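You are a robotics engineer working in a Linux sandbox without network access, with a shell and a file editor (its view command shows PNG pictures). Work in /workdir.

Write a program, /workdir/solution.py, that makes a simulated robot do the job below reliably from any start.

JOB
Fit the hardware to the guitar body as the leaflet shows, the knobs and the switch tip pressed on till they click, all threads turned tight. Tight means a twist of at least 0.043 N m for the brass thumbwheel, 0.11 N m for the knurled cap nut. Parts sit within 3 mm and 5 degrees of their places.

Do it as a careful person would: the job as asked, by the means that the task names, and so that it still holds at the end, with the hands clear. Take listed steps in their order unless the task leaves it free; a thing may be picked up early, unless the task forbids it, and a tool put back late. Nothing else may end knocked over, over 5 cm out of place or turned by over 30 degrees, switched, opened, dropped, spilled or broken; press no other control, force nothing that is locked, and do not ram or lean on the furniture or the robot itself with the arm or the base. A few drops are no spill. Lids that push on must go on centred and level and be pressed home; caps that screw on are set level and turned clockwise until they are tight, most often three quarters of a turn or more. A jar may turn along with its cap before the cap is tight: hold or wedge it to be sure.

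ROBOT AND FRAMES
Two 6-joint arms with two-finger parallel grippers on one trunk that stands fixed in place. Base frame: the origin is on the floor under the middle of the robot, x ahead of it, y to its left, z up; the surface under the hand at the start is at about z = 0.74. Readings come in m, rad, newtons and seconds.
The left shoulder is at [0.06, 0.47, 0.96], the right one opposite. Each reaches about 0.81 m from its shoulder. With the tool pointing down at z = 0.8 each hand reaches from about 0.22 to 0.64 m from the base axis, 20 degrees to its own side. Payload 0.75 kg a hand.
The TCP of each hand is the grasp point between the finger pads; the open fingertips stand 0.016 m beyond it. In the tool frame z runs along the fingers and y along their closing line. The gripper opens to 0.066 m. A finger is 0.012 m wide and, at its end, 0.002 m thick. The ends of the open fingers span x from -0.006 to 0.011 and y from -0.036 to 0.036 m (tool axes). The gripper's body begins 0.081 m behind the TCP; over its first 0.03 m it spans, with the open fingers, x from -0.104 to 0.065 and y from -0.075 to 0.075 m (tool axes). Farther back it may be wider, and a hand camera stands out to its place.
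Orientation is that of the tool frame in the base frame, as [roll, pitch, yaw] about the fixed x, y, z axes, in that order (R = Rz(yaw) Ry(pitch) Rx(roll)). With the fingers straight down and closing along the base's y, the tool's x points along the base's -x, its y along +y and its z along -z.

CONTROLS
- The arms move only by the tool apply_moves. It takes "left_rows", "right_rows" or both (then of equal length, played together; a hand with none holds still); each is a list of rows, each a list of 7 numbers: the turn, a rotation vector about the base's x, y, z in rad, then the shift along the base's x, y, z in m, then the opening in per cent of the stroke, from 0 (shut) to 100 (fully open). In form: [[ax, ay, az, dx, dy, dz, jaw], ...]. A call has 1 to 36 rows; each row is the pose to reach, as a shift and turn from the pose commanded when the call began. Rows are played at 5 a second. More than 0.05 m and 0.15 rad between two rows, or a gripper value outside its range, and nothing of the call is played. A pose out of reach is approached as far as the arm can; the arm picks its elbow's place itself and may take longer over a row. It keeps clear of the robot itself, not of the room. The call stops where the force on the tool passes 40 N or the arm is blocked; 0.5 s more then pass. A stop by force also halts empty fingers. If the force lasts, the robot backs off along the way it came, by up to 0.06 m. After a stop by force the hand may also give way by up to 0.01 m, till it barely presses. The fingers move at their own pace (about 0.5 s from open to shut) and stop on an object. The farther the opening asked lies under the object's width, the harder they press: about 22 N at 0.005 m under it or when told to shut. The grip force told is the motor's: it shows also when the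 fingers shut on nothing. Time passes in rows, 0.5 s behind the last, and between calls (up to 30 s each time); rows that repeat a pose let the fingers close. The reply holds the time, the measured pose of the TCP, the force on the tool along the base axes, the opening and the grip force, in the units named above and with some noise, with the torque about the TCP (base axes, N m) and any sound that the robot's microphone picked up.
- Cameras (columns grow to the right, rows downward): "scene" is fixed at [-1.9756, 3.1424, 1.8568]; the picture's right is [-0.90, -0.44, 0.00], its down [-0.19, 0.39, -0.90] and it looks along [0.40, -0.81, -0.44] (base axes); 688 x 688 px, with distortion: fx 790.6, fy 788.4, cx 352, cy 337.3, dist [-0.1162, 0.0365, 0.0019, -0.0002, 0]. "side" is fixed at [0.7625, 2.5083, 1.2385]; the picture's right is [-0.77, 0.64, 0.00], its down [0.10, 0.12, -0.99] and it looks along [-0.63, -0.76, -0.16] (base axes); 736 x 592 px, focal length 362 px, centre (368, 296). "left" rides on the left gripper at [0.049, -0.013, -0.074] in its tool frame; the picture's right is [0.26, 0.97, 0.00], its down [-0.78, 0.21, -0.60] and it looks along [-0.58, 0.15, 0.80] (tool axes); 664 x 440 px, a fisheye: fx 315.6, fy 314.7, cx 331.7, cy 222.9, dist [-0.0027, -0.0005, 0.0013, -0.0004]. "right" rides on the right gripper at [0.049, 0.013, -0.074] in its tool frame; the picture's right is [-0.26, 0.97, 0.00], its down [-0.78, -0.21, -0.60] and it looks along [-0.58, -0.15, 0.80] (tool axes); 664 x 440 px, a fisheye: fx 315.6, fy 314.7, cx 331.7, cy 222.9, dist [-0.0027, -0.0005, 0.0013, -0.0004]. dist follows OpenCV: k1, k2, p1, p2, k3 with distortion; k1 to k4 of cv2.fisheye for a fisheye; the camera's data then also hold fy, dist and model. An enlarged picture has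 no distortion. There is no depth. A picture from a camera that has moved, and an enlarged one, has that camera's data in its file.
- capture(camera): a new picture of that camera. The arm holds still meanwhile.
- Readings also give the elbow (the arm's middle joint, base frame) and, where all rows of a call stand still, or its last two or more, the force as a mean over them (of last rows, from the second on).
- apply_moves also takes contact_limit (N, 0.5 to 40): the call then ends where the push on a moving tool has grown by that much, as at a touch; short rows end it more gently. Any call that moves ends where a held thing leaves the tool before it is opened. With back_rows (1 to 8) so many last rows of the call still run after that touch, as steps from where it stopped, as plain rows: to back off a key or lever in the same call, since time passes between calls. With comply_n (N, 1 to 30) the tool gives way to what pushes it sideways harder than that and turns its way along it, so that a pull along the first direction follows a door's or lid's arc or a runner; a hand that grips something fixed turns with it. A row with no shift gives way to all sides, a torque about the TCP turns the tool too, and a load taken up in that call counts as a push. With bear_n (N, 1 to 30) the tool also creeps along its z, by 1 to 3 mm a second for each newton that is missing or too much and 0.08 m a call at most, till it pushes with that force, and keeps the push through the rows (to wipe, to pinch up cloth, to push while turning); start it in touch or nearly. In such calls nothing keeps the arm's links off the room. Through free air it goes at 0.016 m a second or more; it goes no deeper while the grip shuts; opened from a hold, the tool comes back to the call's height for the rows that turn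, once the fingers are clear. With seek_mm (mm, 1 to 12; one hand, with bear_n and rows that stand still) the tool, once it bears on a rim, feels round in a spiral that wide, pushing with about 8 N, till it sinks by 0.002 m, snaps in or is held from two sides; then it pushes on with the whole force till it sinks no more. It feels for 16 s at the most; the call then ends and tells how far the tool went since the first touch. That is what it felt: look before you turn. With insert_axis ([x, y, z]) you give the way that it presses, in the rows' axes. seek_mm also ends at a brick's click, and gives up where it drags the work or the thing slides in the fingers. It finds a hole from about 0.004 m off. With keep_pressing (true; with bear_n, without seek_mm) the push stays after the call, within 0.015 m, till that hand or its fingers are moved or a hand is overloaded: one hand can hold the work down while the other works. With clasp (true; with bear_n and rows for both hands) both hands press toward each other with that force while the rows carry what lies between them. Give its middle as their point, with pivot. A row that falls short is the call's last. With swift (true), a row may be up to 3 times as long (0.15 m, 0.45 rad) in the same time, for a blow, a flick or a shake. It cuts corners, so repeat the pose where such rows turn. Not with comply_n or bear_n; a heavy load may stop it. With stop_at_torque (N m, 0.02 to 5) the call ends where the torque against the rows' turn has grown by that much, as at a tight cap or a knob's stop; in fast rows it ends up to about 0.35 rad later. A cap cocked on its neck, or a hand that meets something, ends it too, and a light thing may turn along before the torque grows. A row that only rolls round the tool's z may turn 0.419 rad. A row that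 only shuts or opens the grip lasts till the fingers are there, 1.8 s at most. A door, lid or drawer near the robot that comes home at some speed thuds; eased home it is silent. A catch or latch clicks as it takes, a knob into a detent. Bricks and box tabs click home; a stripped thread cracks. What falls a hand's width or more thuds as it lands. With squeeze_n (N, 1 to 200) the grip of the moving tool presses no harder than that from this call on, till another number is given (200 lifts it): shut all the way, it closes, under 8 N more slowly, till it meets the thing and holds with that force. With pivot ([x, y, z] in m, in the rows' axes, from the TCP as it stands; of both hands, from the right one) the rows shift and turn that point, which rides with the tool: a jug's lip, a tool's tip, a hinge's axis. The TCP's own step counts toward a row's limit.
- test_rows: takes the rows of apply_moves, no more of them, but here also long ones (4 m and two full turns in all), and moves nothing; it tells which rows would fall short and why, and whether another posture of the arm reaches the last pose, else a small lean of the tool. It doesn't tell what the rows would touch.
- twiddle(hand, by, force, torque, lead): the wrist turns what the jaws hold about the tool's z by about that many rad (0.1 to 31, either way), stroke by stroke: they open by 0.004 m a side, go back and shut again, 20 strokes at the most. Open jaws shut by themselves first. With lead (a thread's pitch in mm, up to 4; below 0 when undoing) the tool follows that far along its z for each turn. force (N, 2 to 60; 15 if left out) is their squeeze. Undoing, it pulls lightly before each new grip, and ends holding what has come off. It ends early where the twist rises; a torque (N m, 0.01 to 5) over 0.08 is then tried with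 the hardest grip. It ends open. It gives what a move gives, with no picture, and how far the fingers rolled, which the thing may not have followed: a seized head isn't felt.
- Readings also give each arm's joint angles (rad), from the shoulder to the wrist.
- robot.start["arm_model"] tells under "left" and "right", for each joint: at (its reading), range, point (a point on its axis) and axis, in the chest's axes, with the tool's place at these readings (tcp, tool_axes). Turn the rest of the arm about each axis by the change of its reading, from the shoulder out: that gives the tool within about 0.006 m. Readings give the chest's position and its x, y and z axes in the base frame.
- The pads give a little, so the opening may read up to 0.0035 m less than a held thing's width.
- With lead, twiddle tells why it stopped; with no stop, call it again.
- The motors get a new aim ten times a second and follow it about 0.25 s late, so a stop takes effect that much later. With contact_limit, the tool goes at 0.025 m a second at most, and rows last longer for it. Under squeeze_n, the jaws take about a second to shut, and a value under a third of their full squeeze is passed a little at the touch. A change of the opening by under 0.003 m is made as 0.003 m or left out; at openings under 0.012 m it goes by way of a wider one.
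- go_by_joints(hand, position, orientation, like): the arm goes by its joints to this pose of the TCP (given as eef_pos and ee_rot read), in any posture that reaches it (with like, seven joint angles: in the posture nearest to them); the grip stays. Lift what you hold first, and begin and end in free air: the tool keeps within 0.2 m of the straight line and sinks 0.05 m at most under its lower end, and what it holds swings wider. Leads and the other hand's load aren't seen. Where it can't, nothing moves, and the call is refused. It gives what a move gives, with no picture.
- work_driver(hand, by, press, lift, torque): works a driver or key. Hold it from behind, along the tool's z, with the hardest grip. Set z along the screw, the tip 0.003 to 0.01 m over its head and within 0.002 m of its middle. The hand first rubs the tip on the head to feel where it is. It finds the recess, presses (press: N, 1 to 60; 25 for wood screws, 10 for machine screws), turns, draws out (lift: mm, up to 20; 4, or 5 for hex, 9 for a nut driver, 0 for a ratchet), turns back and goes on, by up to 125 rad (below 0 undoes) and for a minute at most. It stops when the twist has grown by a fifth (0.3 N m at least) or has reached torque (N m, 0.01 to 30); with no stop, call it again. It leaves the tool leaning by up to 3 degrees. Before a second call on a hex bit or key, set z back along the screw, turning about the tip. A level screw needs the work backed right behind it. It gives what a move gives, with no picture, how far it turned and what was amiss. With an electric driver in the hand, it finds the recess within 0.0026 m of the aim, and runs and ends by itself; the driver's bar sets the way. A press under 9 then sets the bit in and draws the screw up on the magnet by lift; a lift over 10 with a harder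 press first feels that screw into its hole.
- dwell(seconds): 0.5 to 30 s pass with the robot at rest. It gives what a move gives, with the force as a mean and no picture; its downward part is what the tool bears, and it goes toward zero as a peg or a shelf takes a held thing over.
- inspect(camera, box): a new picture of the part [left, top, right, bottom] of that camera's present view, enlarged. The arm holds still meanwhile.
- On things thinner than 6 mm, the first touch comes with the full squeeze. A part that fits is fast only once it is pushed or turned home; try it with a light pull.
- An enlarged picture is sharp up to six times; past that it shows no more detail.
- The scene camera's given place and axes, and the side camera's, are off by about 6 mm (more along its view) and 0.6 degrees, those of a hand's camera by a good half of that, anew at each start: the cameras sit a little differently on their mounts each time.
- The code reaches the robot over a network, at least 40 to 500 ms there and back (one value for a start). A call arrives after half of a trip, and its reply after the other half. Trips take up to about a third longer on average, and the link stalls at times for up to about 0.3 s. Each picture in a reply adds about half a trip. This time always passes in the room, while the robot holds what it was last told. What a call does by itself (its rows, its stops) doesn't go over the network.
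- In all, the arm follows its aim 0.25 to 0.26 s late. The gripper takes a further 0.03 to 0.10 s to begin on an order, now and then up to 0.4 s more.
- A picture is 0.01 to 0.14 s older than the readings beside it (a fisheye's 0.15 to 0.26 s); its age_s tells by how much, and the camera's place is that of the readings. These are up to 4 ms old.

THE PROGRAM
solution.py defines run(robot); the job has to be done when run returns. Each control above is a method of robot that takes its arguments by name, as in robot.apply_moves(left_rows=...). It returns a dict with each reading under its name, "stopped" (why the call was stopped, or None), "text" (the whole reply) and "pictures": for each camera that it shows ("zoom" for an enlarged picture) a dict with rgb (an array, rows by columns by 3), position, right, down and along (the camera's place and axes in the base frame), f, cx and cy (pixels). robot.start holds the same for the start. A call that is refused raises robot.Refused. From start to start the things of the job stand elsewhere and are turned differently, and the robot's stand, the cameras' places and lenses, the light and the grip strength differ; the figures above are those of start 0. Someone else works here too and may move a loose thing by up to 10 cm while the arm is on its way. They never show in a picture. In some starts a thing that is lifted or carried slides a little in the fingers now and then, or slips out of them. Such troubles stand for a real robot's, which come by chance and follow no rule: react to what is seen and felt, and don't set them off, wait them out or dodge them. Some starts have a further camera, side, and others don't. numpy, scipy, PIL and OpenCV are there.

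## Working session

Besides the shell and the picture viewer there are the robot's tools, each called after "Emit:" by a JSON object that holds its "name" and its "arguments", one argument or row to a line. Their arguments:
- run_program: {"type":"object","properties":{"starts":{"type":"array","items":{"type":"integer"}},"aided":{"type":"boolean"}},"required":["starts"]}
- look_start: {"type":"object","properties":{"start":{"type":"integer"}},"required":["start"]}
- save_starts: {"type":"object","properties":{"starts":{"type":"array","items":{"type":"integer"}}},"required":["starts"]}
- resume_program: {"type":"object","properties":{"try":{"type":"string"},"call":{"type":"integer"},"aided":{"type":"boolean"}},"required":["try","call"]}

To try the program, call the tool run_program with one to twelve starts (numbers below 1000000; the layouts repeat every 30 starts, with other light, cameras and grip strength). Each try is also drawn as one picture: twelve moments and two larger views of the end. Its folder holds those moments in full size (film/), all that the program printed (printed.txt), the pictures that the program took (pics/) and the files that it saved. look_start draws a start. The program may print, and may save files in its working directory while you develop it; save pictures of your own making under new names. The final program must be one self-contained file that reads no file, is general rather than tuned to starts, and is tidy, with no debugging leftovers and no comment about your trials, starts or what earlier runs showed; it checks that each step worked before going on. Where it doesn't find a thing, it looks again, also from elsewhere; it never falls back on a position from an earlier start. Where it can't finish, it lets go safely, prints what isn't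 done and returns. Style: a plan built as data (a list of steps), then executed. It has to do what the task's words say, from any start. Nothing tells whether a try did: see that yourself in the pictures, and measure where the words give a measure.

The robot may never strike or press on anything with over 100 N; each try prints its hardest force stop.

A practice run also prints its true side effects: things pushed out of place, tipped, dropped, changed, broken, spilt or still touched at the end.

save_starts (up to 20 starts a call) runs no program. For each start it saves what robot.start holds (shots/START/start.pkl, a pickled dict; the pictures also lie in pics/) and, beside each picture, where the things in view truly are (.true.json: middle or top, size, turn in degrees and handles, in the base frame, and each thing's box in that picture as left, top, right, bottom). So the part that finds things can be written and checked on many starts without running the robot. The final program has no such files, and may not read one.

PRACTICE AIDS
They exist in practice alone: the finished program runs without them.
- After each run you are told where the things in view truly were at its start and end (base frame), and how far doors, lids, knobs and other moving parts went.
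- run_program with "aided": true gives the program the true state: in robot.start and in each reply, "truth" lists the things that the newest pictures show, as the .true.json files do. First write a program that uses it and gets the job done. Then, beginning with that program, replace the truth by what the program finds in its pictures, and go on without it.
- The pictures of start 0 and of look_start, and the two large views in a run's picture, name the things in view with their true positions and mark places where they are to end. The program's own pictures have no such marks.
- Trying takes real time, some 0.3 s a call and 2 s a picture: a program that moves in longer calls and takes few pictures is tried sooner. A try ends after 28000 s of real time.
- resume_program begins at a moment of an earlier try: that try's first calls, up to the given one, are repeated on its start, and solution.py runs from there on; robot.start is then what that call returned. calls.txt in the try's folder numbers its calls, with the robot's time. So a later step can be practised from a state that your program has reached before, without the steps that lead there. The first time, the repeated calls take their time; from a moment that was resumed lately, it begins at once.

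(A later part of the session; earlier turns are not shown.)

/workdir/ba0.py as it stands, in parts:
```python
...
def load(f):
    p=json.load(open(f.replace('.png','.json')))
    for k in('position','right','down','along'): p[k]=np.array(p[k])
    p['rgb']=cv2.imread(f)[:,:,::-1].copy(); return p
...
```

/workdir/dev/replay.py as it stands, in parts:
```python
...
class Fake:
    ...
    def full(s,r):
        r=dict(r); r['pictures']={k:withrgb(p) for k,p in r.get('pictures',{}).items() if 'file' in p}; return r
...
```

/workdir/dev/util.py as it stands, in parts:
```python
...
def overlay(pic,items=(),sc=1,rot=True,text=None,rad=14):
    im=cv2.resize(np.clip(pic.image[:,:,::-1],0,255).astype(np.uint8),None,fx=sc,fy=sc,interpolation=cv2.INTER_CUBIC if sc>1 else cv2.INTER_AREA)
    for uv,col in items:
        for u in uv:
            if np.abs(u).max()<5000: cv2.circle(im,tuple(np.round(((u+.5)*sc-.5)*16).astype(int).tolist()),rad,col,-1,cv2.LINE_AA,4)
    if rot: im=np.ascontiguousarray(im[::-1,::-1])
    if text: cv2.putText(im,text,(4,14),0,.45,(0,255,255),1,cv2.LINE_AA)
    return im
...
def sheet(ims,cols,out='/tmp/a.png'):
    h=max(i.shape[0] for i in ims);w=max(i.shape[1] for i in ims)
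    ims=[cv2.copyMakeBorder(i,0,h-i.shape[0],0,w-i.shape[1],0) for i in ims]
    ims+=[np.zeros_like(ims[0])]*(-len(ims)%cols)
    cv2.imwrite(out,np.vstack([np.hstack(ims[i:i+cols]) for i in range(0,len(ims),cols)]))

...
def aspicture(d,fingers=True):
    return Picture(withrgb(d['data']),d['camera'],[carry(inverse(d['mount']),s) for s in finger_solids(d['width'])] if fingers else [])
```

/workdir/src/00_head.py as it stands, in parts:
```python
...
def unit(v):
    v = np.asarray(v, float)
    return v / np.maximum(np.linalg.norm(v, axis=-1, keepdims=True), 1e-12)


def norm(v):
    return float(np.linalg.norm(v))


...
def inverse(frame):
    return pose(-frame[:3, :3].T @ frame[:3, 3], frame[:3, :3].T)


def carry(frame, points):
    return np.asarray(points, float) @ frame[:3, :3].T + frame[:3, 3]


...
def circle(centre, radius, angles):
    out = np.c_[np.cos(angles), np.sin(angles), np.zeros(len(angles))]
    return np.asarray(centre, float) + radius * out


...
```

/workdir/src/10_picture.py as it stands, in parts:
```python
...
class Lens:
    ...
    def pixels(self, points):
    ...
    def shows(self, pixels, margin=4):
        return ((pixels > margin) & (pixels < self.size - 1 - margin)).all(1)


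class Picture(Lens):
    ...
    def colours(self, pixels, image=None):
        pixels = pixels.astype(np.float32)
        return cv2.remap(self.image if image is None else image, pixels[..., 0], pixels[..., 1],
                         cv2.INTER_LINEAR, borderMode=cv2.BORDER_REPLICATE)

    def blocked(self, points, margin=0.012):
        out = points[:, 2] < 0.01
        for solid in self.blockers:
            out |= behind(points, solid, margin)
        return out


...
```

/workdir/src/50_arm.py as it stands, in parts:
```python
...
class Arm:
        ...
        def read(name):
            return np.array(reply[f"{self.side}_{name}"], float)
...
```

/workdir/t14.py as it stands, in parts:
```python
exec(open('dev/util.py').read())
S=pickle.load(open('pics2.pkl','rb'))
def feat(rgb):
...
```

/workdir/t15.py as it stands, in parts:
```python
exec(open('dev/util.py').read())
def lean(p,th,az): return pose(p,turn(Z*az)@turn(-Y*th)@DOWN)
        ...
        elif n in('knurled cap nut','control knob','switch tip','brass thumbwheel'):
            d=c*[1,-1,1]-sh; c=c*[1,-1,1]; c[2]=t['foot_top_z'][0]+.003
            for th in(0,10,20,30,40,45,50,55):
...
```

View /tmp/a.png

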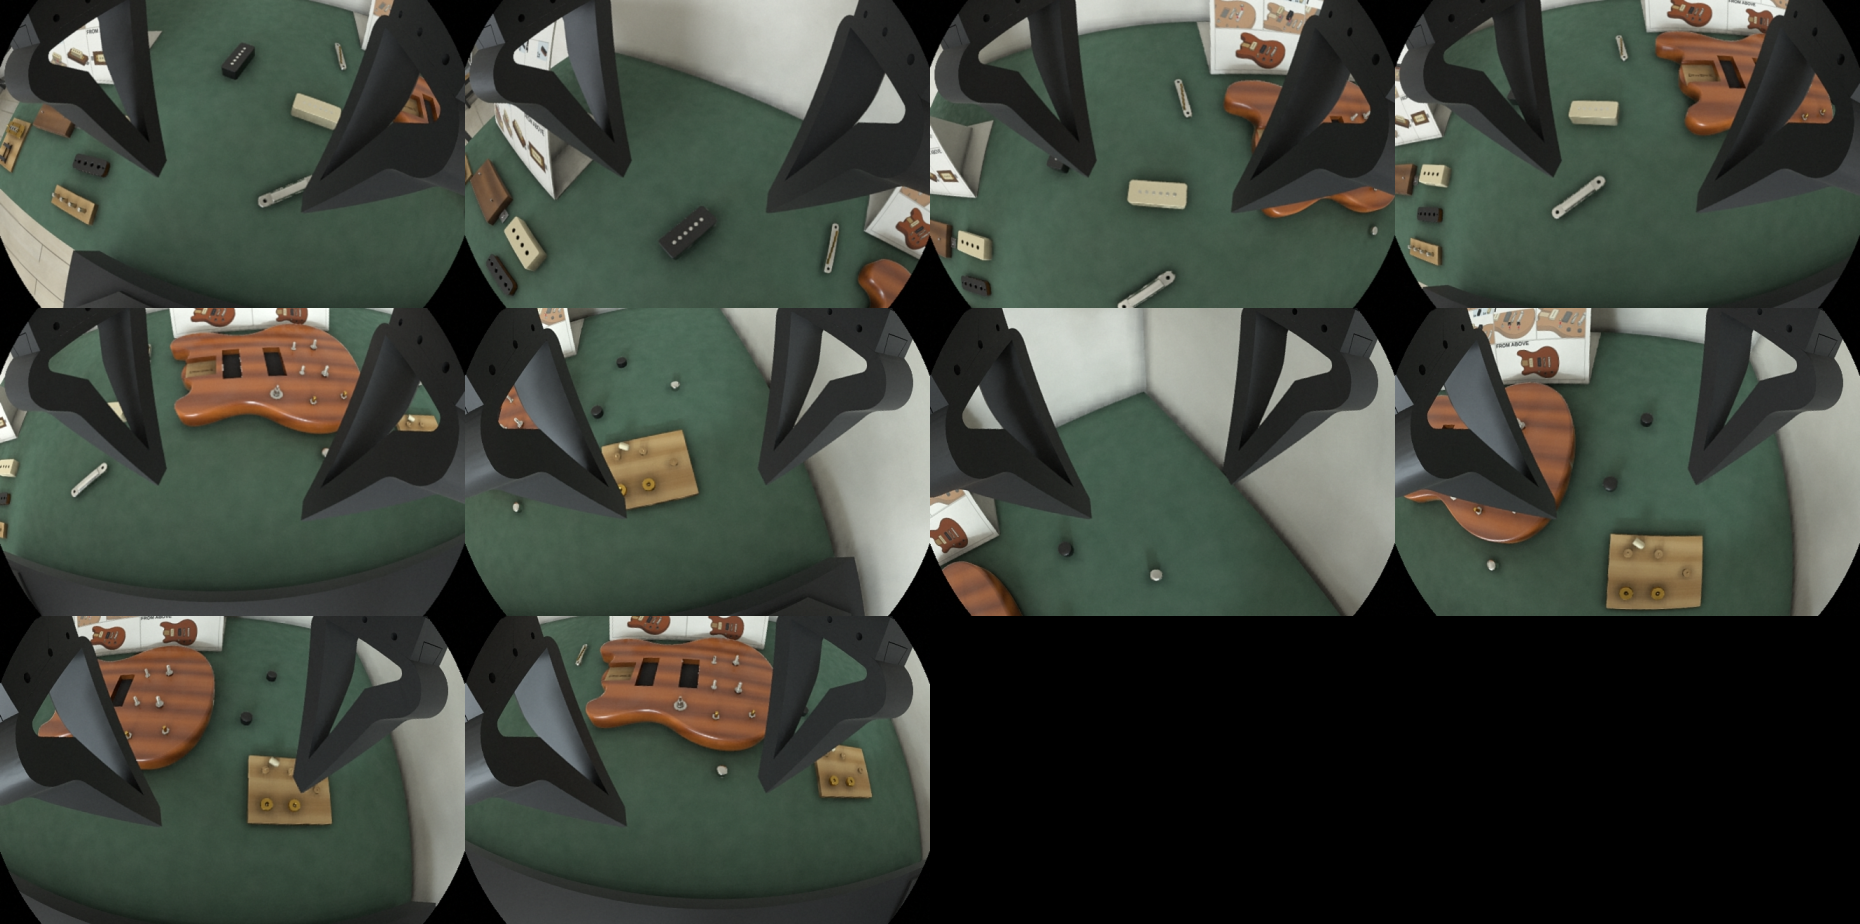

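```bash
cd /workdir; cat > t16.py <<'E'
exec(open('dev/util.py').read())
S=pickle.load(open('pics2.pkl','rb'))
def tr_of(d):
    T=[t for t in d['truth'] if t['name']==d['tag'][1]]
    return min(T,key=lambda t:norm(np.array(t['centre'])-d['tag'][2])) if T else None
ims=[]
for i,d in enumerate(S):
    if d['tag'] and d['tag'][0]=='close' and tr_of(d):
        t=tr_of(d)
        if t['tilt']>5 or (t['foot_top_z'][0]>.742 and 'wheel' not in t['name']):
            im=overlay(aspicture(d)); im=cv2.resize(im,(236,236),interpolation=cv2.INTER_AREA); cv2.putText(im,f"{i} {d['run'][-2:]} {t['name'][-6:]} T{t['tilt']} {t['centre'][2]}",(2,12),0,.42,(0,255,255)); ims.append(im)
print(len(ims)); sheet(ims[:40],8)
E
python3 t16.py
```

```text
48
```

View /tmp/a.png

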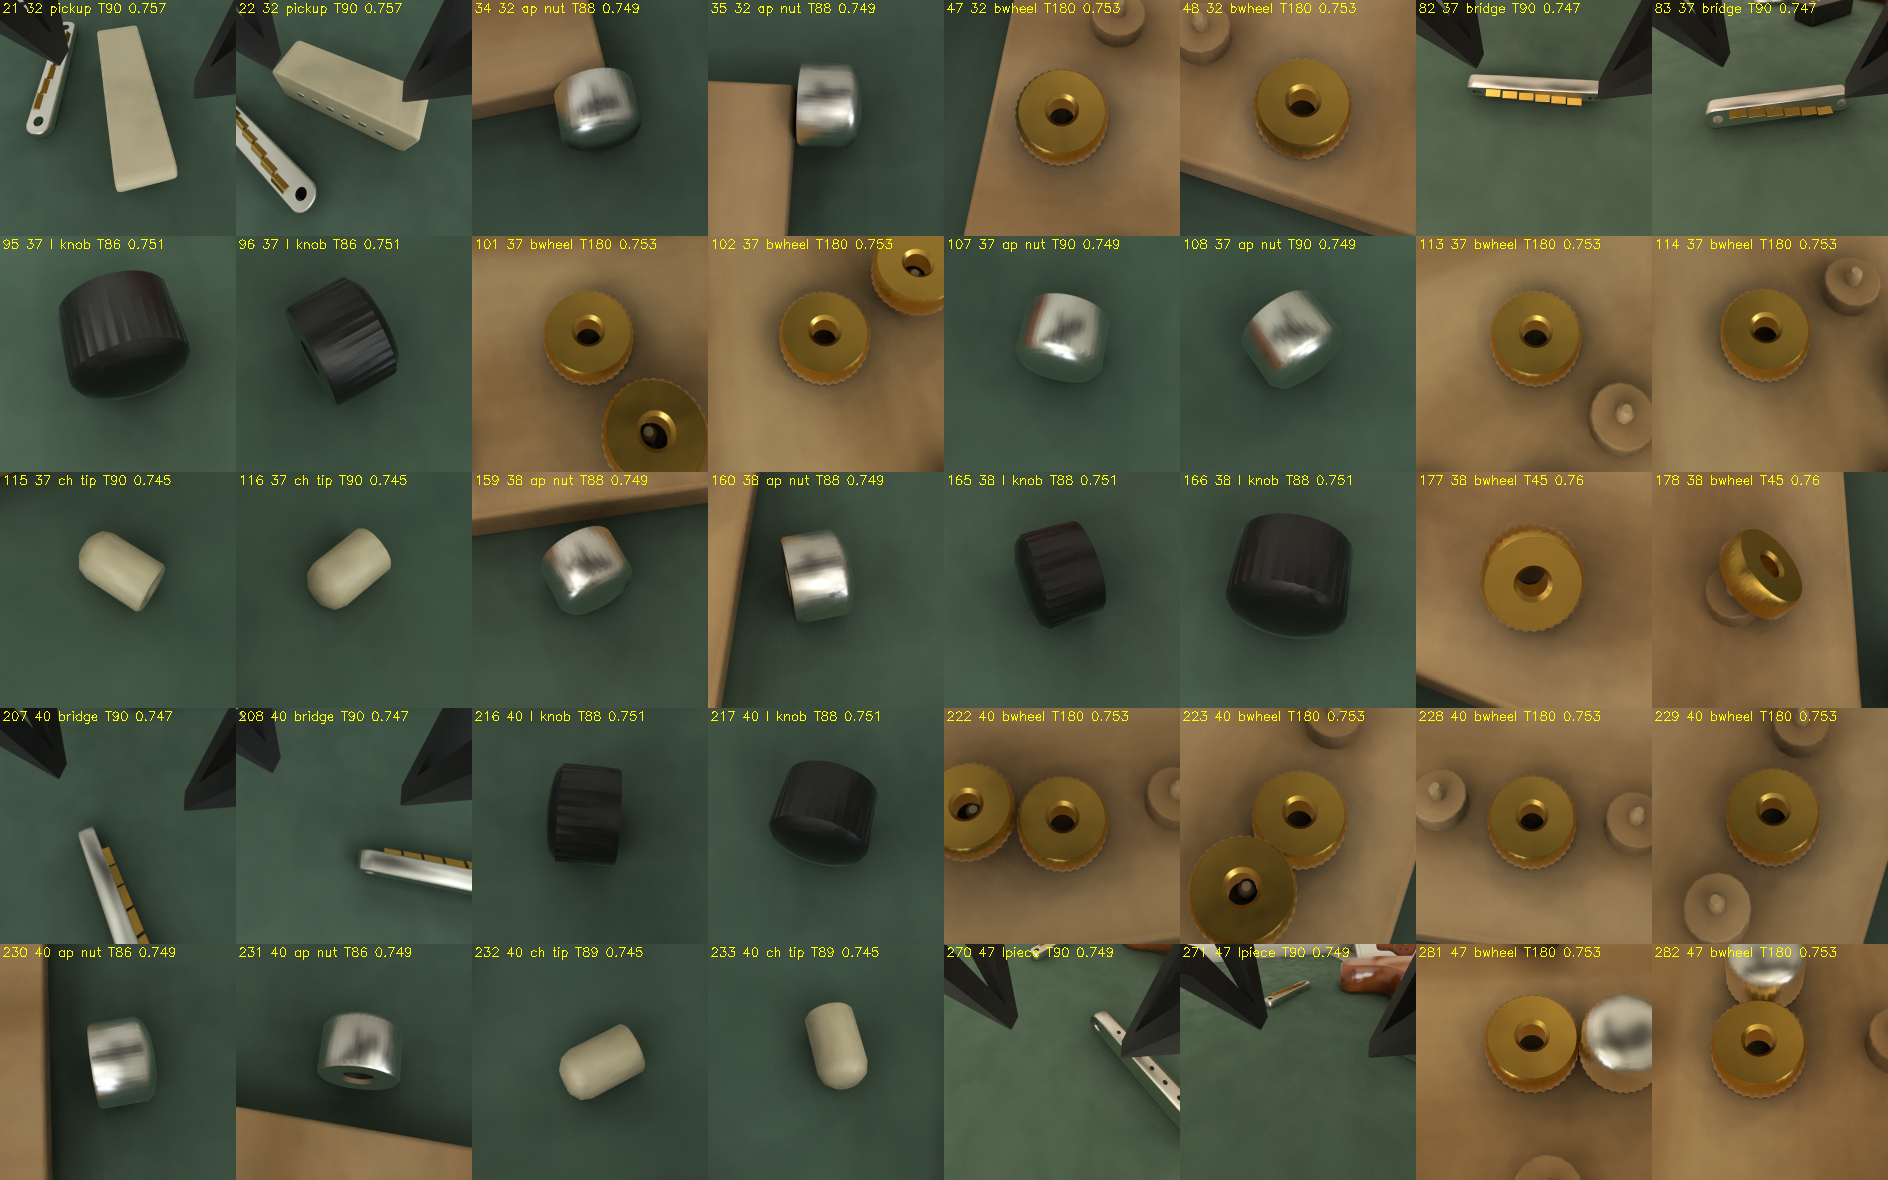

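```bash
cd /workdir; cat > t16.py <<'E'
exec(open('dev/util.py').read())
S=pickle.load(open('pics2.pkl','rb'))
ims=[]
for run in ('016_start54','016_start51'):
    gy,gx=np.meshgrid(np.arange(1.0,-1.0,-.0022),np.arange(1.2,0,-.0022)); W=np.c_[gx.ravel(),gy.ravel(),np.full(gx.size,.74)]
    acc=np.zeros((gx.size,3)); wt=np.zeros(gx.size)
    for d in [d for d in S if d['run']==run and d['tag']==('survey',)][:10]:
        p=aspicture(d); c=carry(inverse(p.camera),W); px=p.pixels(c); ok=p.shows(px)&~p.blocked(c,.03)&(unit(c)[:,2]>.5)
        w=ok/np.linalg.norm(c,axis=1)**8; acc+=p.colours(px.reshape(*gx.shape,2)).reshape(-1,3)*w[:,None]; wt+=w
    im=(acc/(wt[:,None]+1e-9)).reshape(*gx.shape,3)[:,:,::-1].astype(np.uint8).copy()
    for v in np.arange(-1,1.21,.1):
        cv2.putText(im,'%.1f'%v,(int((1-v)/.0022)-10,10),0,.35,(0,255,255)); cv2.putText(im,'%.1f'%v,(0,int((1.2-v)/.0022)+3),0,.35,(0,255,255))
    for x in np.arange(0,1.2,.1):
        for y in np.arange(-1,1,.1): cv2.circle(im,(int((1-y)/.0022),int((1.2-x)/.0022)),1,(0,255,255),-1)
    ims.append(im)
sheet(ims,2)
E
python3 t16.py
```

```text
(no output)
```

View /tmp/a.png

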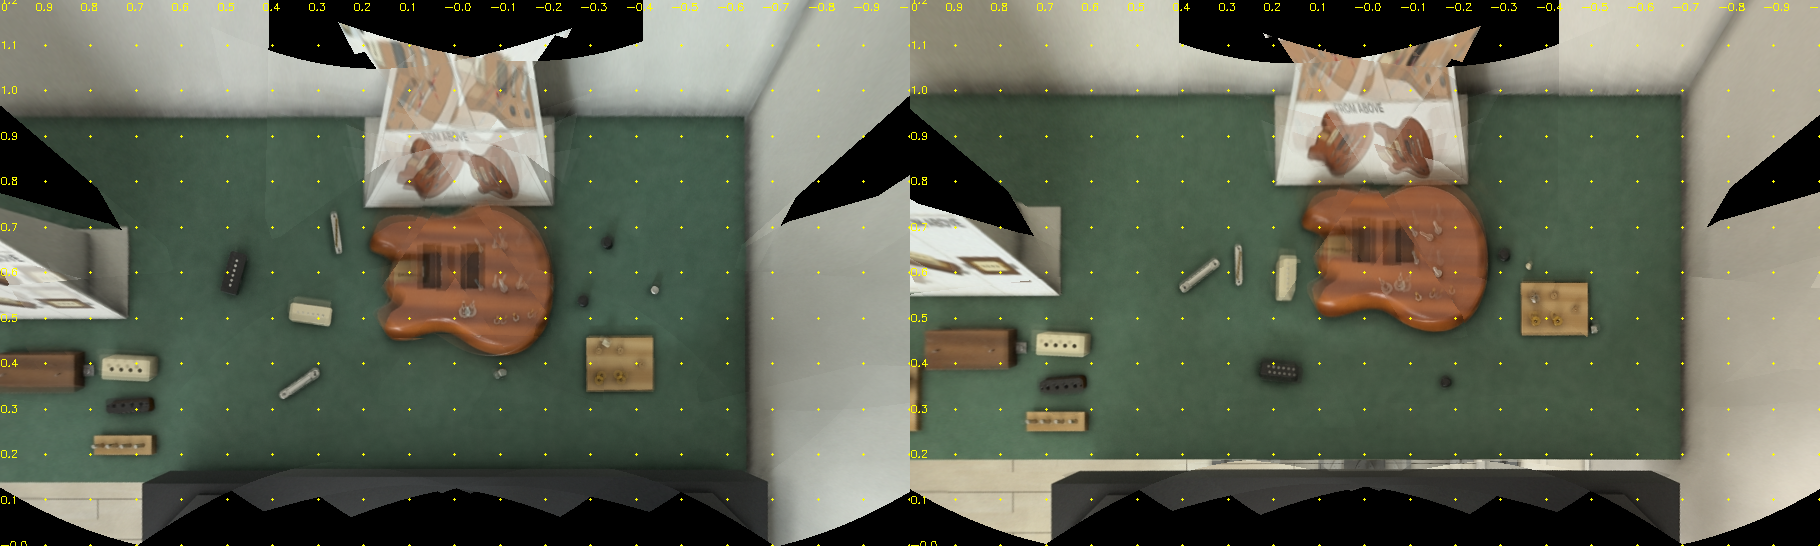

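View /workdir/runs/016_start54/film/06_114s.png

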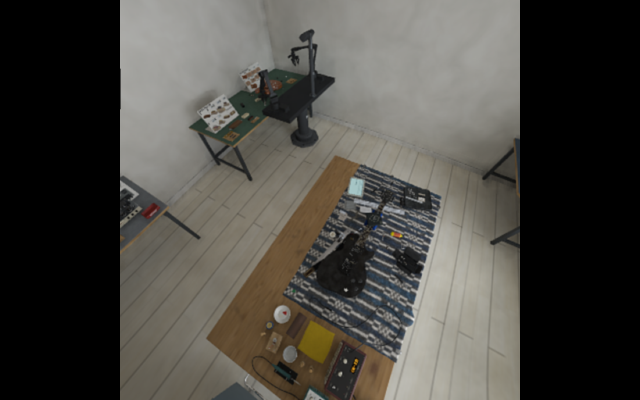

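```bash
cd /workdir; cat dev/e5.py; for r in runs/014_start*; do echo == $r; grep -a -E "experiment|turned|mode" $r/out.txt $r/printed.txt 2>/dev/null | cut -c1-210 | head -7; done
```

```text
def screwtest(robot,a,tr,name,P,tipz,dia,pinname,mode,tip_end):
    held=xpick(robot,a,P,tipz,dia); pin=PINS[pinname]; a.load=[carry(held,cyl(dia/2+.001,0,.014))]
    T=xover(robot,a,tr,held,pin.place,pin.height,.6)
    a.settle(T(.004),.7*MM)
    for h in(-.006,-.012,-.02): m=a.move(T(h),step=.003,hold=1); say(a,f'h {h} miss {m*1000}')
    def see(): a.look(carry(tr.guitar,pin.place+.02*CUBE+Z*.01)); print('   ',brief(truth(robot,name,a.tool[:3,3])),brief(truth(robot,'guitar body')))
    see()
    c=(T(0)@held)[:3,3]; c[2]=a.tool[2,3]-.001
    q=a.joints_for(pose(c,T(0)),a.joints); a.jaw=dia+.012; a.play([a.aim(q,0)]*2)
    def stroke(lo,hi,sq,step,dz=0,**kw):
        q=a.joints_for(pose(c-Z*dz,T(0)),a.joints)
        rolls(a,q,a.joints[5],lo,.4); q[5]=lo; a.settle(at_joints(a,q),1.2*MM,1*MM,tries=3)
        a.jaw=0; a.play([a.aim(q,0)]*(3 if sq>20 else 6),squeeze_n=sq)
        rolls(a,q,lo,hi,step,**kw); say(a,f'sq {sq} turned {a.joints[5]-lo:.2f} lag {1000*(hi-a.joints[5]):.0f}')
        a.jaw=dia+.012; a.play([a.aim(np.r_[q[:5],a.joints[5]],0)]*2); see()
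    if mode==0:
        for i in range(4): stroke(-2.8,2.8,200,.35,min(i*.0006,tip_end))
        for sq in(5,5,5,5,5,5,8,8,12,12,16,200,200,200): stroke(0,.7,sq,.1,tip_end)
    else:
        for i in range(8): stroke(-2.8,2.8,200,.12,min(i*.0006,tip_end),stop_at_torque=[.05,.08][mode-1])
        for i in range(3): stroke(0,1,200,.1,tip_end)
def presstest(robot,a,tr,name,P,tipz,dia,pinname,mode):
    held=xpick(robot,a,P,tipz,dia); pin=PINS[pinname]; a.load=[carry(held,cyl(dia/2+.001,0,.018))]
    T=xover(robot,a,tr,held,pin.place,pin.height,.6)
    def see(): a.look(carry(tr.guitar,pin.place+.02*CUBE+Z*.015)); print('   ',brief(truth(robot,name,a.tool[:3,3])),brief(truth(robot,'guitar body')))
    a.settle(T(.004),.7*MM); see()
    for h in(-.006,-.012,-.02): m=a.move(T(h),step=.003,hold=1); say(a,f'h {h} miss {m*1000}')
    see()
    if mode==0:
        for h in(-.03,-.04,-.055,-.07):
            a.play([raised(a.command,-.005*(i+1)) for i in range(3)]); say(a,f'h {h} miss {difference(T(0),a.tool)*1000}'); see()
    else:
        for n in(6,12,20,28):
            a.play([a.command]*15,bear_n=n); say(a,f'bear {n} miss {difference(T(0),a.tool)*1000}'); see()
    a.command=None; a.grip(dia+.014); a.play([raised(a.command,.02),raised(a.command,.05)]); see()
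def main(robot):
    k=ticket('e5'); print('experiment',k)
    l,a,tr=setup(robot,('left','right') if k>=6 else ('right',))
    if k in(0,1,2): screwtest(robot,a,tr,'brass thumbwheel',flat_pose(.493,-.351,.756,.3),.7575,.019,'near post',k,.003)
    if k==3: screwtest(robot,a,tr,'knurled cap nut',flat_pose(.413,-.457,.74,.3),.744,.018,'near stud',0,.003)
    if k in(4,5):
        presstest(robot,a,tr,'control knob',flat_pose(.345,-.047,.74,.8),.745,.023,'first shaft',k-4)
        presstest(robot,a,tr,'switch tip',flat_pose(.383,-.33,.74,.3),.743,.011,'lever',k-4)
    if k>=6:
        pin=PINS['near post']; g=pose(carry(tr.guitar,pin.place+Z*(.004+FINGER_TIP)),turn(Z*(np.pi/2))@DOWN)@pose([-.003,0,0])
        a.jump(raised(g,.05)); a.grip(.025); a.settle(raised(g,.02)); a.settle(g); a.grip(0); say(a,'post')
        for d in(.04,.08,.12,.16):
            a.move(pose([-d,0.01,0])@g,step=.008); say(a,f'pull {d}'); a.look(); print(brief(truth(robot,'guitar body')))
        a.move(a.tool); a.grip(.025); a.move(raised(a.tool,.12)); a.look()
        G=truth(robot,'guitar body'); yaw=np.radians(G['yaw']+90); tr.place[:]=*(G['centre'][:2]-turn(Z*yaw)[:2,1]*.018),yaw; tr.loosen(.003,.02)
        print(tr.observe(a,a.look(carry(tr.guitar,FEAT))) is not None,tr.place*1000); a.jump(pose([.27,-.38,.98],DOWN))
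        held=xpick(robot,l,flat_pose(.517,.315,.74,np.radians(-78)),.756,.036,r=.05)
        l.load=[carry(held,np.array([[x,y,z] for x in(-.043,.043) for y in(-.018,.018) for z in(0,.026)]))]
        T=xover(robot,l,tr,held,CAVITIES['neck cavity'],0,0)
        def see(): l.look(carry(l.tool@held,.055*CUBE)); print('   ',brief(truth(robot,'black pickup')),brief(truth(robot,'guitar body')),(l.tool@held)[:3,3]*1000)
        l.settle(T(.004),.6*MM); see()
        for h in(-.004,-.01): m=l.move(T(h),step=.002,hold=1); say(l,f'h {h} miss {m*1000}'); see()
        if k==6: l.play([l.command]*10,bear_n=5,seek_mm=4); say(l,'seek'); see()
        else:
            c=l.command
            for amp in(1,2):
                l.play([nudged(c,amp*np.array([.002*np.cos(i*.7),.002*np.sin(i*.7),0,0,0,.012*np.sin(i*.3)])) for i in range(35)]+[c]); say(l,'wiggle'); see()
            m=l.move(T(-.025),step=.002,hold=1); say(l,f'miss {m*1000}'); see()
        l.command=None; l.grip(.05); l.play([raised(l.command,.02),raised(l.command,.05)]); see()
    keep([l,a],tr)
== runs/014_start124
runs/014_start124/out.txt:experiment 1
== runs/014_start154
runs/014_start154/out.txt:experiment 4
== runs/014_start184
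runs/014_start184/out.txt:experiment 6
== runs/014_start34
runs/014_start34/out.txt:experiment 5
== runs/014_start4
runs/014_start4/out.txt:experiment 2
== runs/014_start64
runs/014_start64/out.txt:experiment 3
== runs/014_start94
runs/014_start94/out.txt:experiment 0
```

```bash
cd /workdir; for r in runs/015_start*; do echo == $r $(grep -a experiment $r/out.txt); done; for r in runs/015_start*; do if grep -aq -E "experiment (1|3)" $r/out.txt; then grep -a -A1 -E "turned|^h " $r/out.txt | grep -v '^--' | cut -c1-230 | head -30; fi; done; tail -15 runs/015_start4/printed.txt | cut -c1-300
```

```text
== runs/015_start124 experiment 4
== runs/015_start154 experiment 5
== runs/015_start184 experiment 0
== runs/015_start34 experiment 6
== runs/015_start4 experiment 2
== runs/015_start64 experiment 3
== runs/015_start94 experiment 1
```

```bash
cd /workdir; head -c 600 runs/015_start94/out.txt; echo; grep -a -A1 -E "turned|^h " runs/015_start94/printed.txt runs/015_start94/out.txt -h | grep -v '^--' | cut -c1-250 | head -28; ls runs/015_start94;  grep -a -c . runs/015_start94/*.txt
```

```text
experiment 1
left [-0.9  1.5 -2.1  9.2  6.7  0.5] [ -2.2   2.3 -14.9  69.5 -41.7  34.7  -6.7   8.7  -1.9]
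left [ 0.8  0.5 -0.9  4.4  3.1  1.7] [ -8.1   0.9 -11.5  69.7 -46.4  25.7  -9.8   7.7  -2. ]
left [ 0.   0.4 -0.8  2.6  1.2  3.4] [ -7.4   0.3 -10.9  69.4 -48.4  25.8  -9.7   8.2  -1.9]
right [-0.  -0.2  0.2  0.2  2.4 -0.6] [ 19.1  10.  -10.1 -60.9  -0.2 -68.   -0.8   1.1  -1.5]
right [ 0.4 -0.6 -0.3  0.2  2.3 -0.3] [ 19.3   8.5  -8.3 -62.8   0.2 -68.6  -1.4   2.1  -1.6]
right [-0.2  0.  -0.3  0.1  1.2 -3. ] [ 19.    8.3  -8.  -63.3  -0.5 -70.2  -1.5   2.1  -1.5]
post t48 tool [530.2 -80.6
calls.txt
film
film.png
log.pkl
out.txt
pics
printed.txt
solution.py
runs/015_start94/calls.txt:63
runs/015_start94/out.txt:35
runs/015_start94/printed.txt:0
```

```bash
cd /workdir; for s in 124 4 64; do echo; grep -a -A1 -E "turned|^h " runs/013_start*/out.txt runs/013_start*/printed.txt -l 2>/dev/null; break; done; for r in 013_start30 013_start60 013_start90 013_start120 013_start150; do echo == $r; cat runs/$r/out.txt runs/$r/printed.txt 2>/dev/null| grep -a -A1 -E "experiment|turned" | grep -v '^--' | cut -c1-235 | head -12; done
```

```text
runs/013_start120/printed.txt
runs/013_start150/printed.txt
runs/013_start210/printed.txt
runs/013_start240/printed.txt
runs/013_start60/printed.txt
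runs/013_start90/printed.txt
== 013_start30
experiment 7
Traceback (most recent call last):
== 013_start60
experiment 1
right [ 0.6  0.3  0.3  0.3 -1.6 -0.2] [-12.4   8.1  -9.9  34.8  17.1 -19.6   0.4  -1.9  -0.8]
sq 200 turned 5.59 lag 9 t66 tool [ 531.1 -130.   801.2] [  -0.1   -0.3 -122.7] F [5.7 4.1 2.8] [-0.04, 0.11, 0.02] w 19.5 25.0  
    ([0.533, -0.13, 0.79], 119.0, 0, [0.786, 0.793]) ([0.567, -0.064, 0.773], -90.0, 0, [0.74, 0.806])
sq 200 turned 5.59 lag 6 t85 tool [ 531.  -129.6  800.4] [  -0.2   -0.4 -122.8] F [ 0.1  0.1 -0.6] [0.02, 0.03, 0.02] w 18.1 24.9  
    ([0.533, -0.13, 0.789], 149.0, 0, [0.785, 0.792]) ([0.567, -0.064, 0.773], -90.0, 0, [0.74, 0.806])
sq 200 turned 5.59 lag 8 t108 tool [ 531.6 -129.5  800.7] [  -0.2   -0.2 -122.8] F [6.3 4.3 2.3] [-0.03, 0.11, 0.06] w 18.1 25.0  
    ([0.533, -0.13, 0.788], -169.0, 0, [0.785, 0.792]) ([0.567, -0.064, 0.773], -90.0, 0, [0.74, 0.806])
sq 200 turned 5.59 lag 6 t130 tool [ 531.3 -129.9  798.9] [  -0.4   -0.2 -122.9] F [1.7 0.8 0.3] [0.01, 0.01, 0.1] w 18.1 25.1  
    ([0.533, -0.13, 0.787], -124.0, 0, [0.784, 0.791]) ([0.567, -0.064, 0.773], -90.0, 0, [0.74, 0.806])
sq 200 turned 2.72 lag 2882 t144 tool [ 531.1 -129.9  798.5] [-0.3  0.2 41.9] F [-4.8 -3.8  0.3] [0.11, -0.09, -0.12] w 18.1 24.7 stopped in row 24 (right hand): the torque grew by the amount asked; the commanded pose is now the measur
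    ([0.533, -0.13, 0.787], 86.0, 0, [0.784, 0.791]) ([0.567, -0.064, 0.773], -90.0, 0, [0.74, 0.806])
== 013_start90
experiment 5
right [ 0.5  0.2  0.3 -0.2 -1.2 -0.2] [-12.4   7.8  -9.9  35.7  14.7 -21.5  -0.1  -2.5  -0.8]
== 013_start120
experiment 4
right [ 0.5  0.2  0.2 -0.1 -1.2 -0.2] [-11.8   7.8 -10.   33.2  15.  -19.6  -0.1  -2.3  -0.8]
== 013_start150
experiment 2
right [ 0.5  0.2  0.3 -0.  -1.4 -0.2] [-12.6   7.7 -10.3  34.8  15.6 -20.6   0.1  -2.3  -0.7]
sq 200 turned 5.59 lag 5 t83 tool [ 531.  -130.1  803.2] [   0.1    0.2 -123.1] F [-4.1 -2.2 -0.3] [0.0, -0.14, 0.06] w 19.2 33.4  
    ([0.533, -0.13, 0.79], 125.0, 0, [0.786, 0.793]) ([0.567, -0.064, 0.773], -90.0, 0, [0.74, 0.806])
sq 200 turned 5.60 lag 4 t104 tool [ 530.3 -131.1  802. ] [  -0.3    0.2 -123.2] F [-5.9 -3.9 -0.3] [-0.05, 0.0, 0.03] w 19.2 32.6  
    ([0.533, -0.13, 0.789], 163.0, 0, [0.785, 0.792]) ([0.567, -0.064, 0.773], -90.0, 0, [0.74, 0.806])
sq 200 turned 5.60 lag 3 t126 tool [ 530.6 -130.6  800. ] [   0.2    0.3 -123.2] F [-0.3 -1.8  0. ] [0.04, -0.1, 0.02] w 18.5 33.3  
    ([0.533, -0.13, 0.788], -160.0, 0, [0.785, 0.792]) ([0.567, -0.064, 0.773], -90.0, 0, [0.74, 0.806])
sq 200 turned 5.59 lag 6 t148 tool [ 530.5 -130.9  800.3] [   0.     0.1 -123. ] F [-1.4 -0.7  1.4] [-0.04, -0.16, 0.04] w 18.2 32.9  
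    ([0.533, -0.13, 0.787], -123.0, 0, [0.784, 0.791]) ([0.567, -0.064, 0.773], -90.0, 0, [0.74, 0.806])
sq 200 turned 2.69 lag 2912 t166 tool [ 530.  -130.6  800.7] [ 0.1 -0.  43.6] F [-4.9 -4.1 -0.1] [0.08, -0.08, -0.1] w 17.8 32.3 stopped in row 24 (right hand): the torque grew by the amount asked; the commanded pose is now the measure
    ([0.533, -0.13, 0.787], 88.0, 0, [0.784, 0.791]) ([0.567, -0.064, 0.773], -90.0, 0, [0.74, 0.806])
```

```bash
cd /workdir; for r in 013_start120 013_start90; do echo == $r; cat runs/$r/printed.txt | grep -a -A1 -E "^h |^bear|^gripped" | grep -v '^--' | sed -e 's/tool \[[^]]*\] \[[^]]*\]//' -e 's/(\[0.56[^)]*)//' -e 's/\], \[0[^]]*\])/])/' | cut -c1-170 | head -44; done; for r in runs/015_start*; do grep -a -E "^rep|^miss|^seek|^wiggle|^end|^in |^corner|^level" $r/out.txt | cut -c1-200 | head -8; done
```

```text
== 013_start120
gripped t40  F [-0.3 -1.7  0.7] [0.06, 0.0, -0.01] w 21.3 31.7  
seen [-0.2  0.2 -0.  -0.6 -0.5  0.8]
h -0.006 miss [-1.5 -1.2 -2.1 -6.9  7.1  0.9] t52  F [0.7 1.1 2.7] [0.0, -0.02, -0.02] w 21.3 31.9  
h -0.012 miss [-1.7 -0.9 -1.8 -8.7  8.4 -0.6] t53  F [1.  2.6 2. ] [0.0, 0.06, 0.03] w 21.3 31.6  
h -0.02 miss [ -2.2  -1.3  -9.5 -10.9  11.7   0.6] t55  F [-1.9 -1.5 12.1] [-0.09, 0.16, 0.03] w 21.3 32.3  
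    ([0.462, -0.134, 0.795], -98.0, 1, [0.786, 0.803]) 
h -0.03 miss [ -3.4  -2.2  13.8 -13.6  16.   -1.1] t57  F [-6.4 -5.4 21.9] [-0.2, 0.26, 0.02] w 21.3 31.8  heard: snap
    ([0.462, -0.134, 0.794], -100.0, 1, [0.785, 0.802]) 
h -0.04 miss [ -5.1  -3.6  20.8 -16.6  24.8  -0.3] t59  F [-10.4  -9.7  28.8] [-0.43, 0.37, 0.0] w 20.2 32.0  
    ([0.462, -0.134, 0.794], -101.0, 0, [0.785, 0.802]) 
h -0.055 miss [ -4.7  -3.4  20.5 -16.6  24.8  -0.3] t61  F [-1.  -1.5  2. ] [0.09, -0.02, -0.01] w 20.2 32.2 stopped in row 3 (right hand): the force on the tool passed i
    ([0.462, -0.134, 0.794], -101.0, 0, [0.785, 0.802]) 
h -0.07 miss [ -5.   -3.5  20.7 -16.   27.5  -0.2] t63  F [-7.  -4.6 17.5] [-0.19, 0.42, 0.01] w 20.2 32.0  stops so far: 1, the hardest at 46 N
    ([0.462, -0.134, 0.794], -101.0, 0, [0.785, 0.802]) 
gripped t76  F [ 0.7 -1.1  0.7] [0.05, -0.06, -0.01] w 9.8 32.1  stops so far: 1, the hardest at 46 N
seen [-0.2 -0.   0.5  0.9 -1.3  0.4]
h -0.006 miss [-1.1 -0.3 -3.1 -6.1  6.3 -0.3] t94  F [2.7 0.6 2.8] [-0.02, 0.01, -0.02] w 9.5 31.8  stops so far: 1, the hardest at 46 N
h -0.012 miss [-1.2 -0.6 -7.2 -6.3  8.5 -0. ] t96  F [-5.1 -4.7  6.5] [0.02, 0.03, 0.04] w 9.5 32.8  stops so far: 1, the hardest at 46 N
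h -0.02 miss [-1.4 -0.9 -9.3 -5.3  9.1  2.4] t99  F [-5.3 -4.7  8.7] [0.03, 0.04, 0.03] w 9.8 32.4  heard: snap | stops so far: 1, the hardest at 46 N
    ([0.482, -0.072, 0.804], -104.0, 0, [0.796, 0.813]) 
h -0.03 miss [-2.5 -1.6 12.1 -6.3 14.4  4.7] t101  F [-7.2 -6.5 21.3] [-0.18, 0.26, 0.01] w 9.8 32.0  stops so far: 1, the hardest at 46 N
    ([0.482, -0.072, 0.804], -103.0, 3, [0.795, 0.813]) 
h -0.04 miss [ -5.9  -4.1  22.8 -17.8  28.5   3.9] t103  F [-3.  -3.3 21.7] [-0.15, 0.28, 0.03] w 9.5 31.5  stops so far: 1, the hardest at 46 N
    ([0.482, -0.072, 0.804], -101.0, 0, [0.796, 0.813]) 
h -0.055 miss [ -6.5  -4.4  23.1 -19.9  31.8   4.2] t105  F [-7.8 -9.1 36.4] [-0.37, 0.6, 0.05] w 9.0 31.9  stops so far: 1, the hardest at 46 N
    ([0.482, -0.072, 0.804], -101.0, 2, [0.796, 0.813]) 
h -0.07 miss [ -5.9  -4.   22.5 -19.4  27.4   5.9] t106  F [-5.  -4.2 -0.1] [0.01, -0.02, 0.02] w 9.0 32.5 stopped in row 2 (right hand): the force on the tool passed its
    ([0.482, -0.072, 0.804], -101.0, 2, [0.796, 0.813]) 
== 013_start90
gripped t32  F [-0.5 -0.1  0.5] [0.0, -0.01, -0.03] w 21.3 33.5  
seen [-0.1  0.1 -0.4 -0.9 -0.3 -0.1]
h -0.006 miss [-0.6 -0.7 -1.2 -1.3  3.2 -5.9] t45  F [0.6 0.2 1.3] [0.05, 0.0, 0.03] w 21.3 33.1  
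h -0.012 miss [-0.8 -0.7 -2.3 -4.7  5.4  3.6] t46  F [-2.2 -1.9  5.3] [0.07, 0.03, 0.01] w 21.3 32.8  
h -0.02 miss [ -1.3  -1.1 -10.   -6.6   8.1  -5.2] t48  F [-2.9 -2.4 12.9] [-0.13, 0.26, 0.0] w 21.3 32.6  
    ([0.462, -0.134, 0.795], -97.0, 1, [0.786, 0.803]) 
bear 6 miss [-1.2 -1.1  9.9 -5.6  6.4 -5.3] t52  F [-0.4 -0.5  7.6] [-0.04, 0.14, 0.02] w 21.3 32.9  
    ([0.462, -0.134, 0.795], -97.0, 1, [0.786, 0.803]) 
bear 12 miss [-1.4 -0.9  9.9 -5.   9.2 -5.2] t55  F [-4.  -2.4 12.1] [-0.04, 0.11, 0.01] w 21.3 32.7  
    ([0.462, -0.134, 0.795], -97.0, 1, [0.786, 0.803]) 
bear 20 miss [-1.3 -1.2 11.1 -4.9  9.2 -5.1] t59  F [-6.9 -6.3 20.8] [-0.14, 0.2, 0.03] w 21.3 32.7  heard: snap
    ([0.462, -0.134, 0.794], -98.0, 1, [0.785, 0.802]) 
bear 28 miss [-2.6 -1.6 14.  -8.7 15.1 -6.6] t63  F [-10.5  -7.8  29.1] [-0.26, 0.32, 0.04] w 21.1 33.0  
    ([0.462, -0.134, 0.794], -100.0, 1, [0.785, 0.802]) 
gripped t77  F [0.9 0.3 0.8] [-0.04, 0.04, -0.01] w 9.9 32.4  
seen [-0.2  0.   0.1  0.8 -0.4  1.8]
h -0.006 miss [-0.3 -0.2 -3.8 -3.   0.6  1.6] t86  F [-0.3 -0.3  3.7] [-0.1, 0.08, -0.04] w 9.9 32.9  
h -0.012 miss [-0.4 -0.5 -7.7 -3.   0.7 -0.3] t88  F [-2.6 -3.2  8.4] [-0.08, 0.18, -0.04] w 9.9 32.8  
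h -0.02 miss [-0.3 -0.3 -9.9 -2.9  8.  -2.2] t90  F [-1.5 -0.1 13.4] [-0.13, 0.23, 0.0] w 9.6 33.3  heard: snap
    ([0.482, -0.072, 0.804], -110.0, 1, [0.796, 0.813]) 
bear 6 miss [-0.1 -0.3 10.  -1.4  7.7 -1.3] t94  F [-3.9 -2.2  8.1] [0.0, 0.06, 0.03] w 9.6 32.8  
    ([0.482, -0.072, 0.804], -110.0, 1, [0.796, 0.813]) 
bear 12 miss [-0.2 -0.3 10.1 -1.4  7.7 -1.3] t98  F [-2.6 -2.2 13. ] [-0.1, 0.15, 0.01] w 9.6 33.2  
    ([0.482, -0.072, 0.804], -110.0, 1, [0.796, 0.813]) 
bear 20 miss [-0.9 -0.9 10.7 -4.1 11.9 -1. ] t102  F [-7.6 -5.7 20.9] [-0.22, 0.29, -0.04] w 9.6 32.9  
    ([0.482, -0.072, 0.804], -106.0, 2, [0.795, 0.813]) 
bear 28 miss [ -5.6  -4.1  21.7 -17.5  27.1   0.2] t106  F [-9.7 -9.6 27.4] [-0.26, 0.36, 0.03] w 9.1 33.0  
    ([0.482, -0.072, 0.804], -101.0, 1, [0.796, 0.813]) 
rep 0 [ 0.4  0.9 -0.7  2.6 -3.5  5.7]
miss [-0.1 -0.2  1.8 -7.  -2.9  1.2] t117 tool [384.4 -76.  812.3] [ -4.  -18.1 -27.9] F [-3.   4.9  0.1] [-0.04, -0.01, -0.07] w 13.3 24.0  
end miss [-0.   0.4 -4.4  0.8  0.6  1.1] t119 tool [384.4 -76.6 810.5] [ -4.4 -18.4 -27.9] F [ 1.  -2.9  0. ] [0.06, 0.04, 0.01] w 13.3 24.0  
rep 1 [ 0.3  0.  -0.3  3.5  0.9  1.1]
miss [-1.   0.7 -2.4 -0.6  3.4  1.5] t134 tool [385.8 -77.8 816.8] [ -4.3 -18.6 -28. ] F [-5.7  8.6  3.2] [-0.05, -0.12, 0.01] w 13.3 23.8  
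end miss [ -0.5   0.5 -10.2   0.1   2.6  -1.4] t137 tool [385.3 -77.6 816.6] [ -4.4 -18.6 -27.8] F [-4.9  7.2 12.2] [0.21, 0.13, 0.03] w 13.3 23.4  
rep 2 [-0.1 -0.5  1.5  1.6  0.2 -2.3]
miss [-0.6 -0.3 -1.9 -0.8  1.7 -1.7] t155 tool [385.  -76.  816.1] [ -4.3 -18.5 -27.7] F [-3.7  7.4  0.2] [-0.04, -0.04, -0.06] w 13.3 23.8  
```

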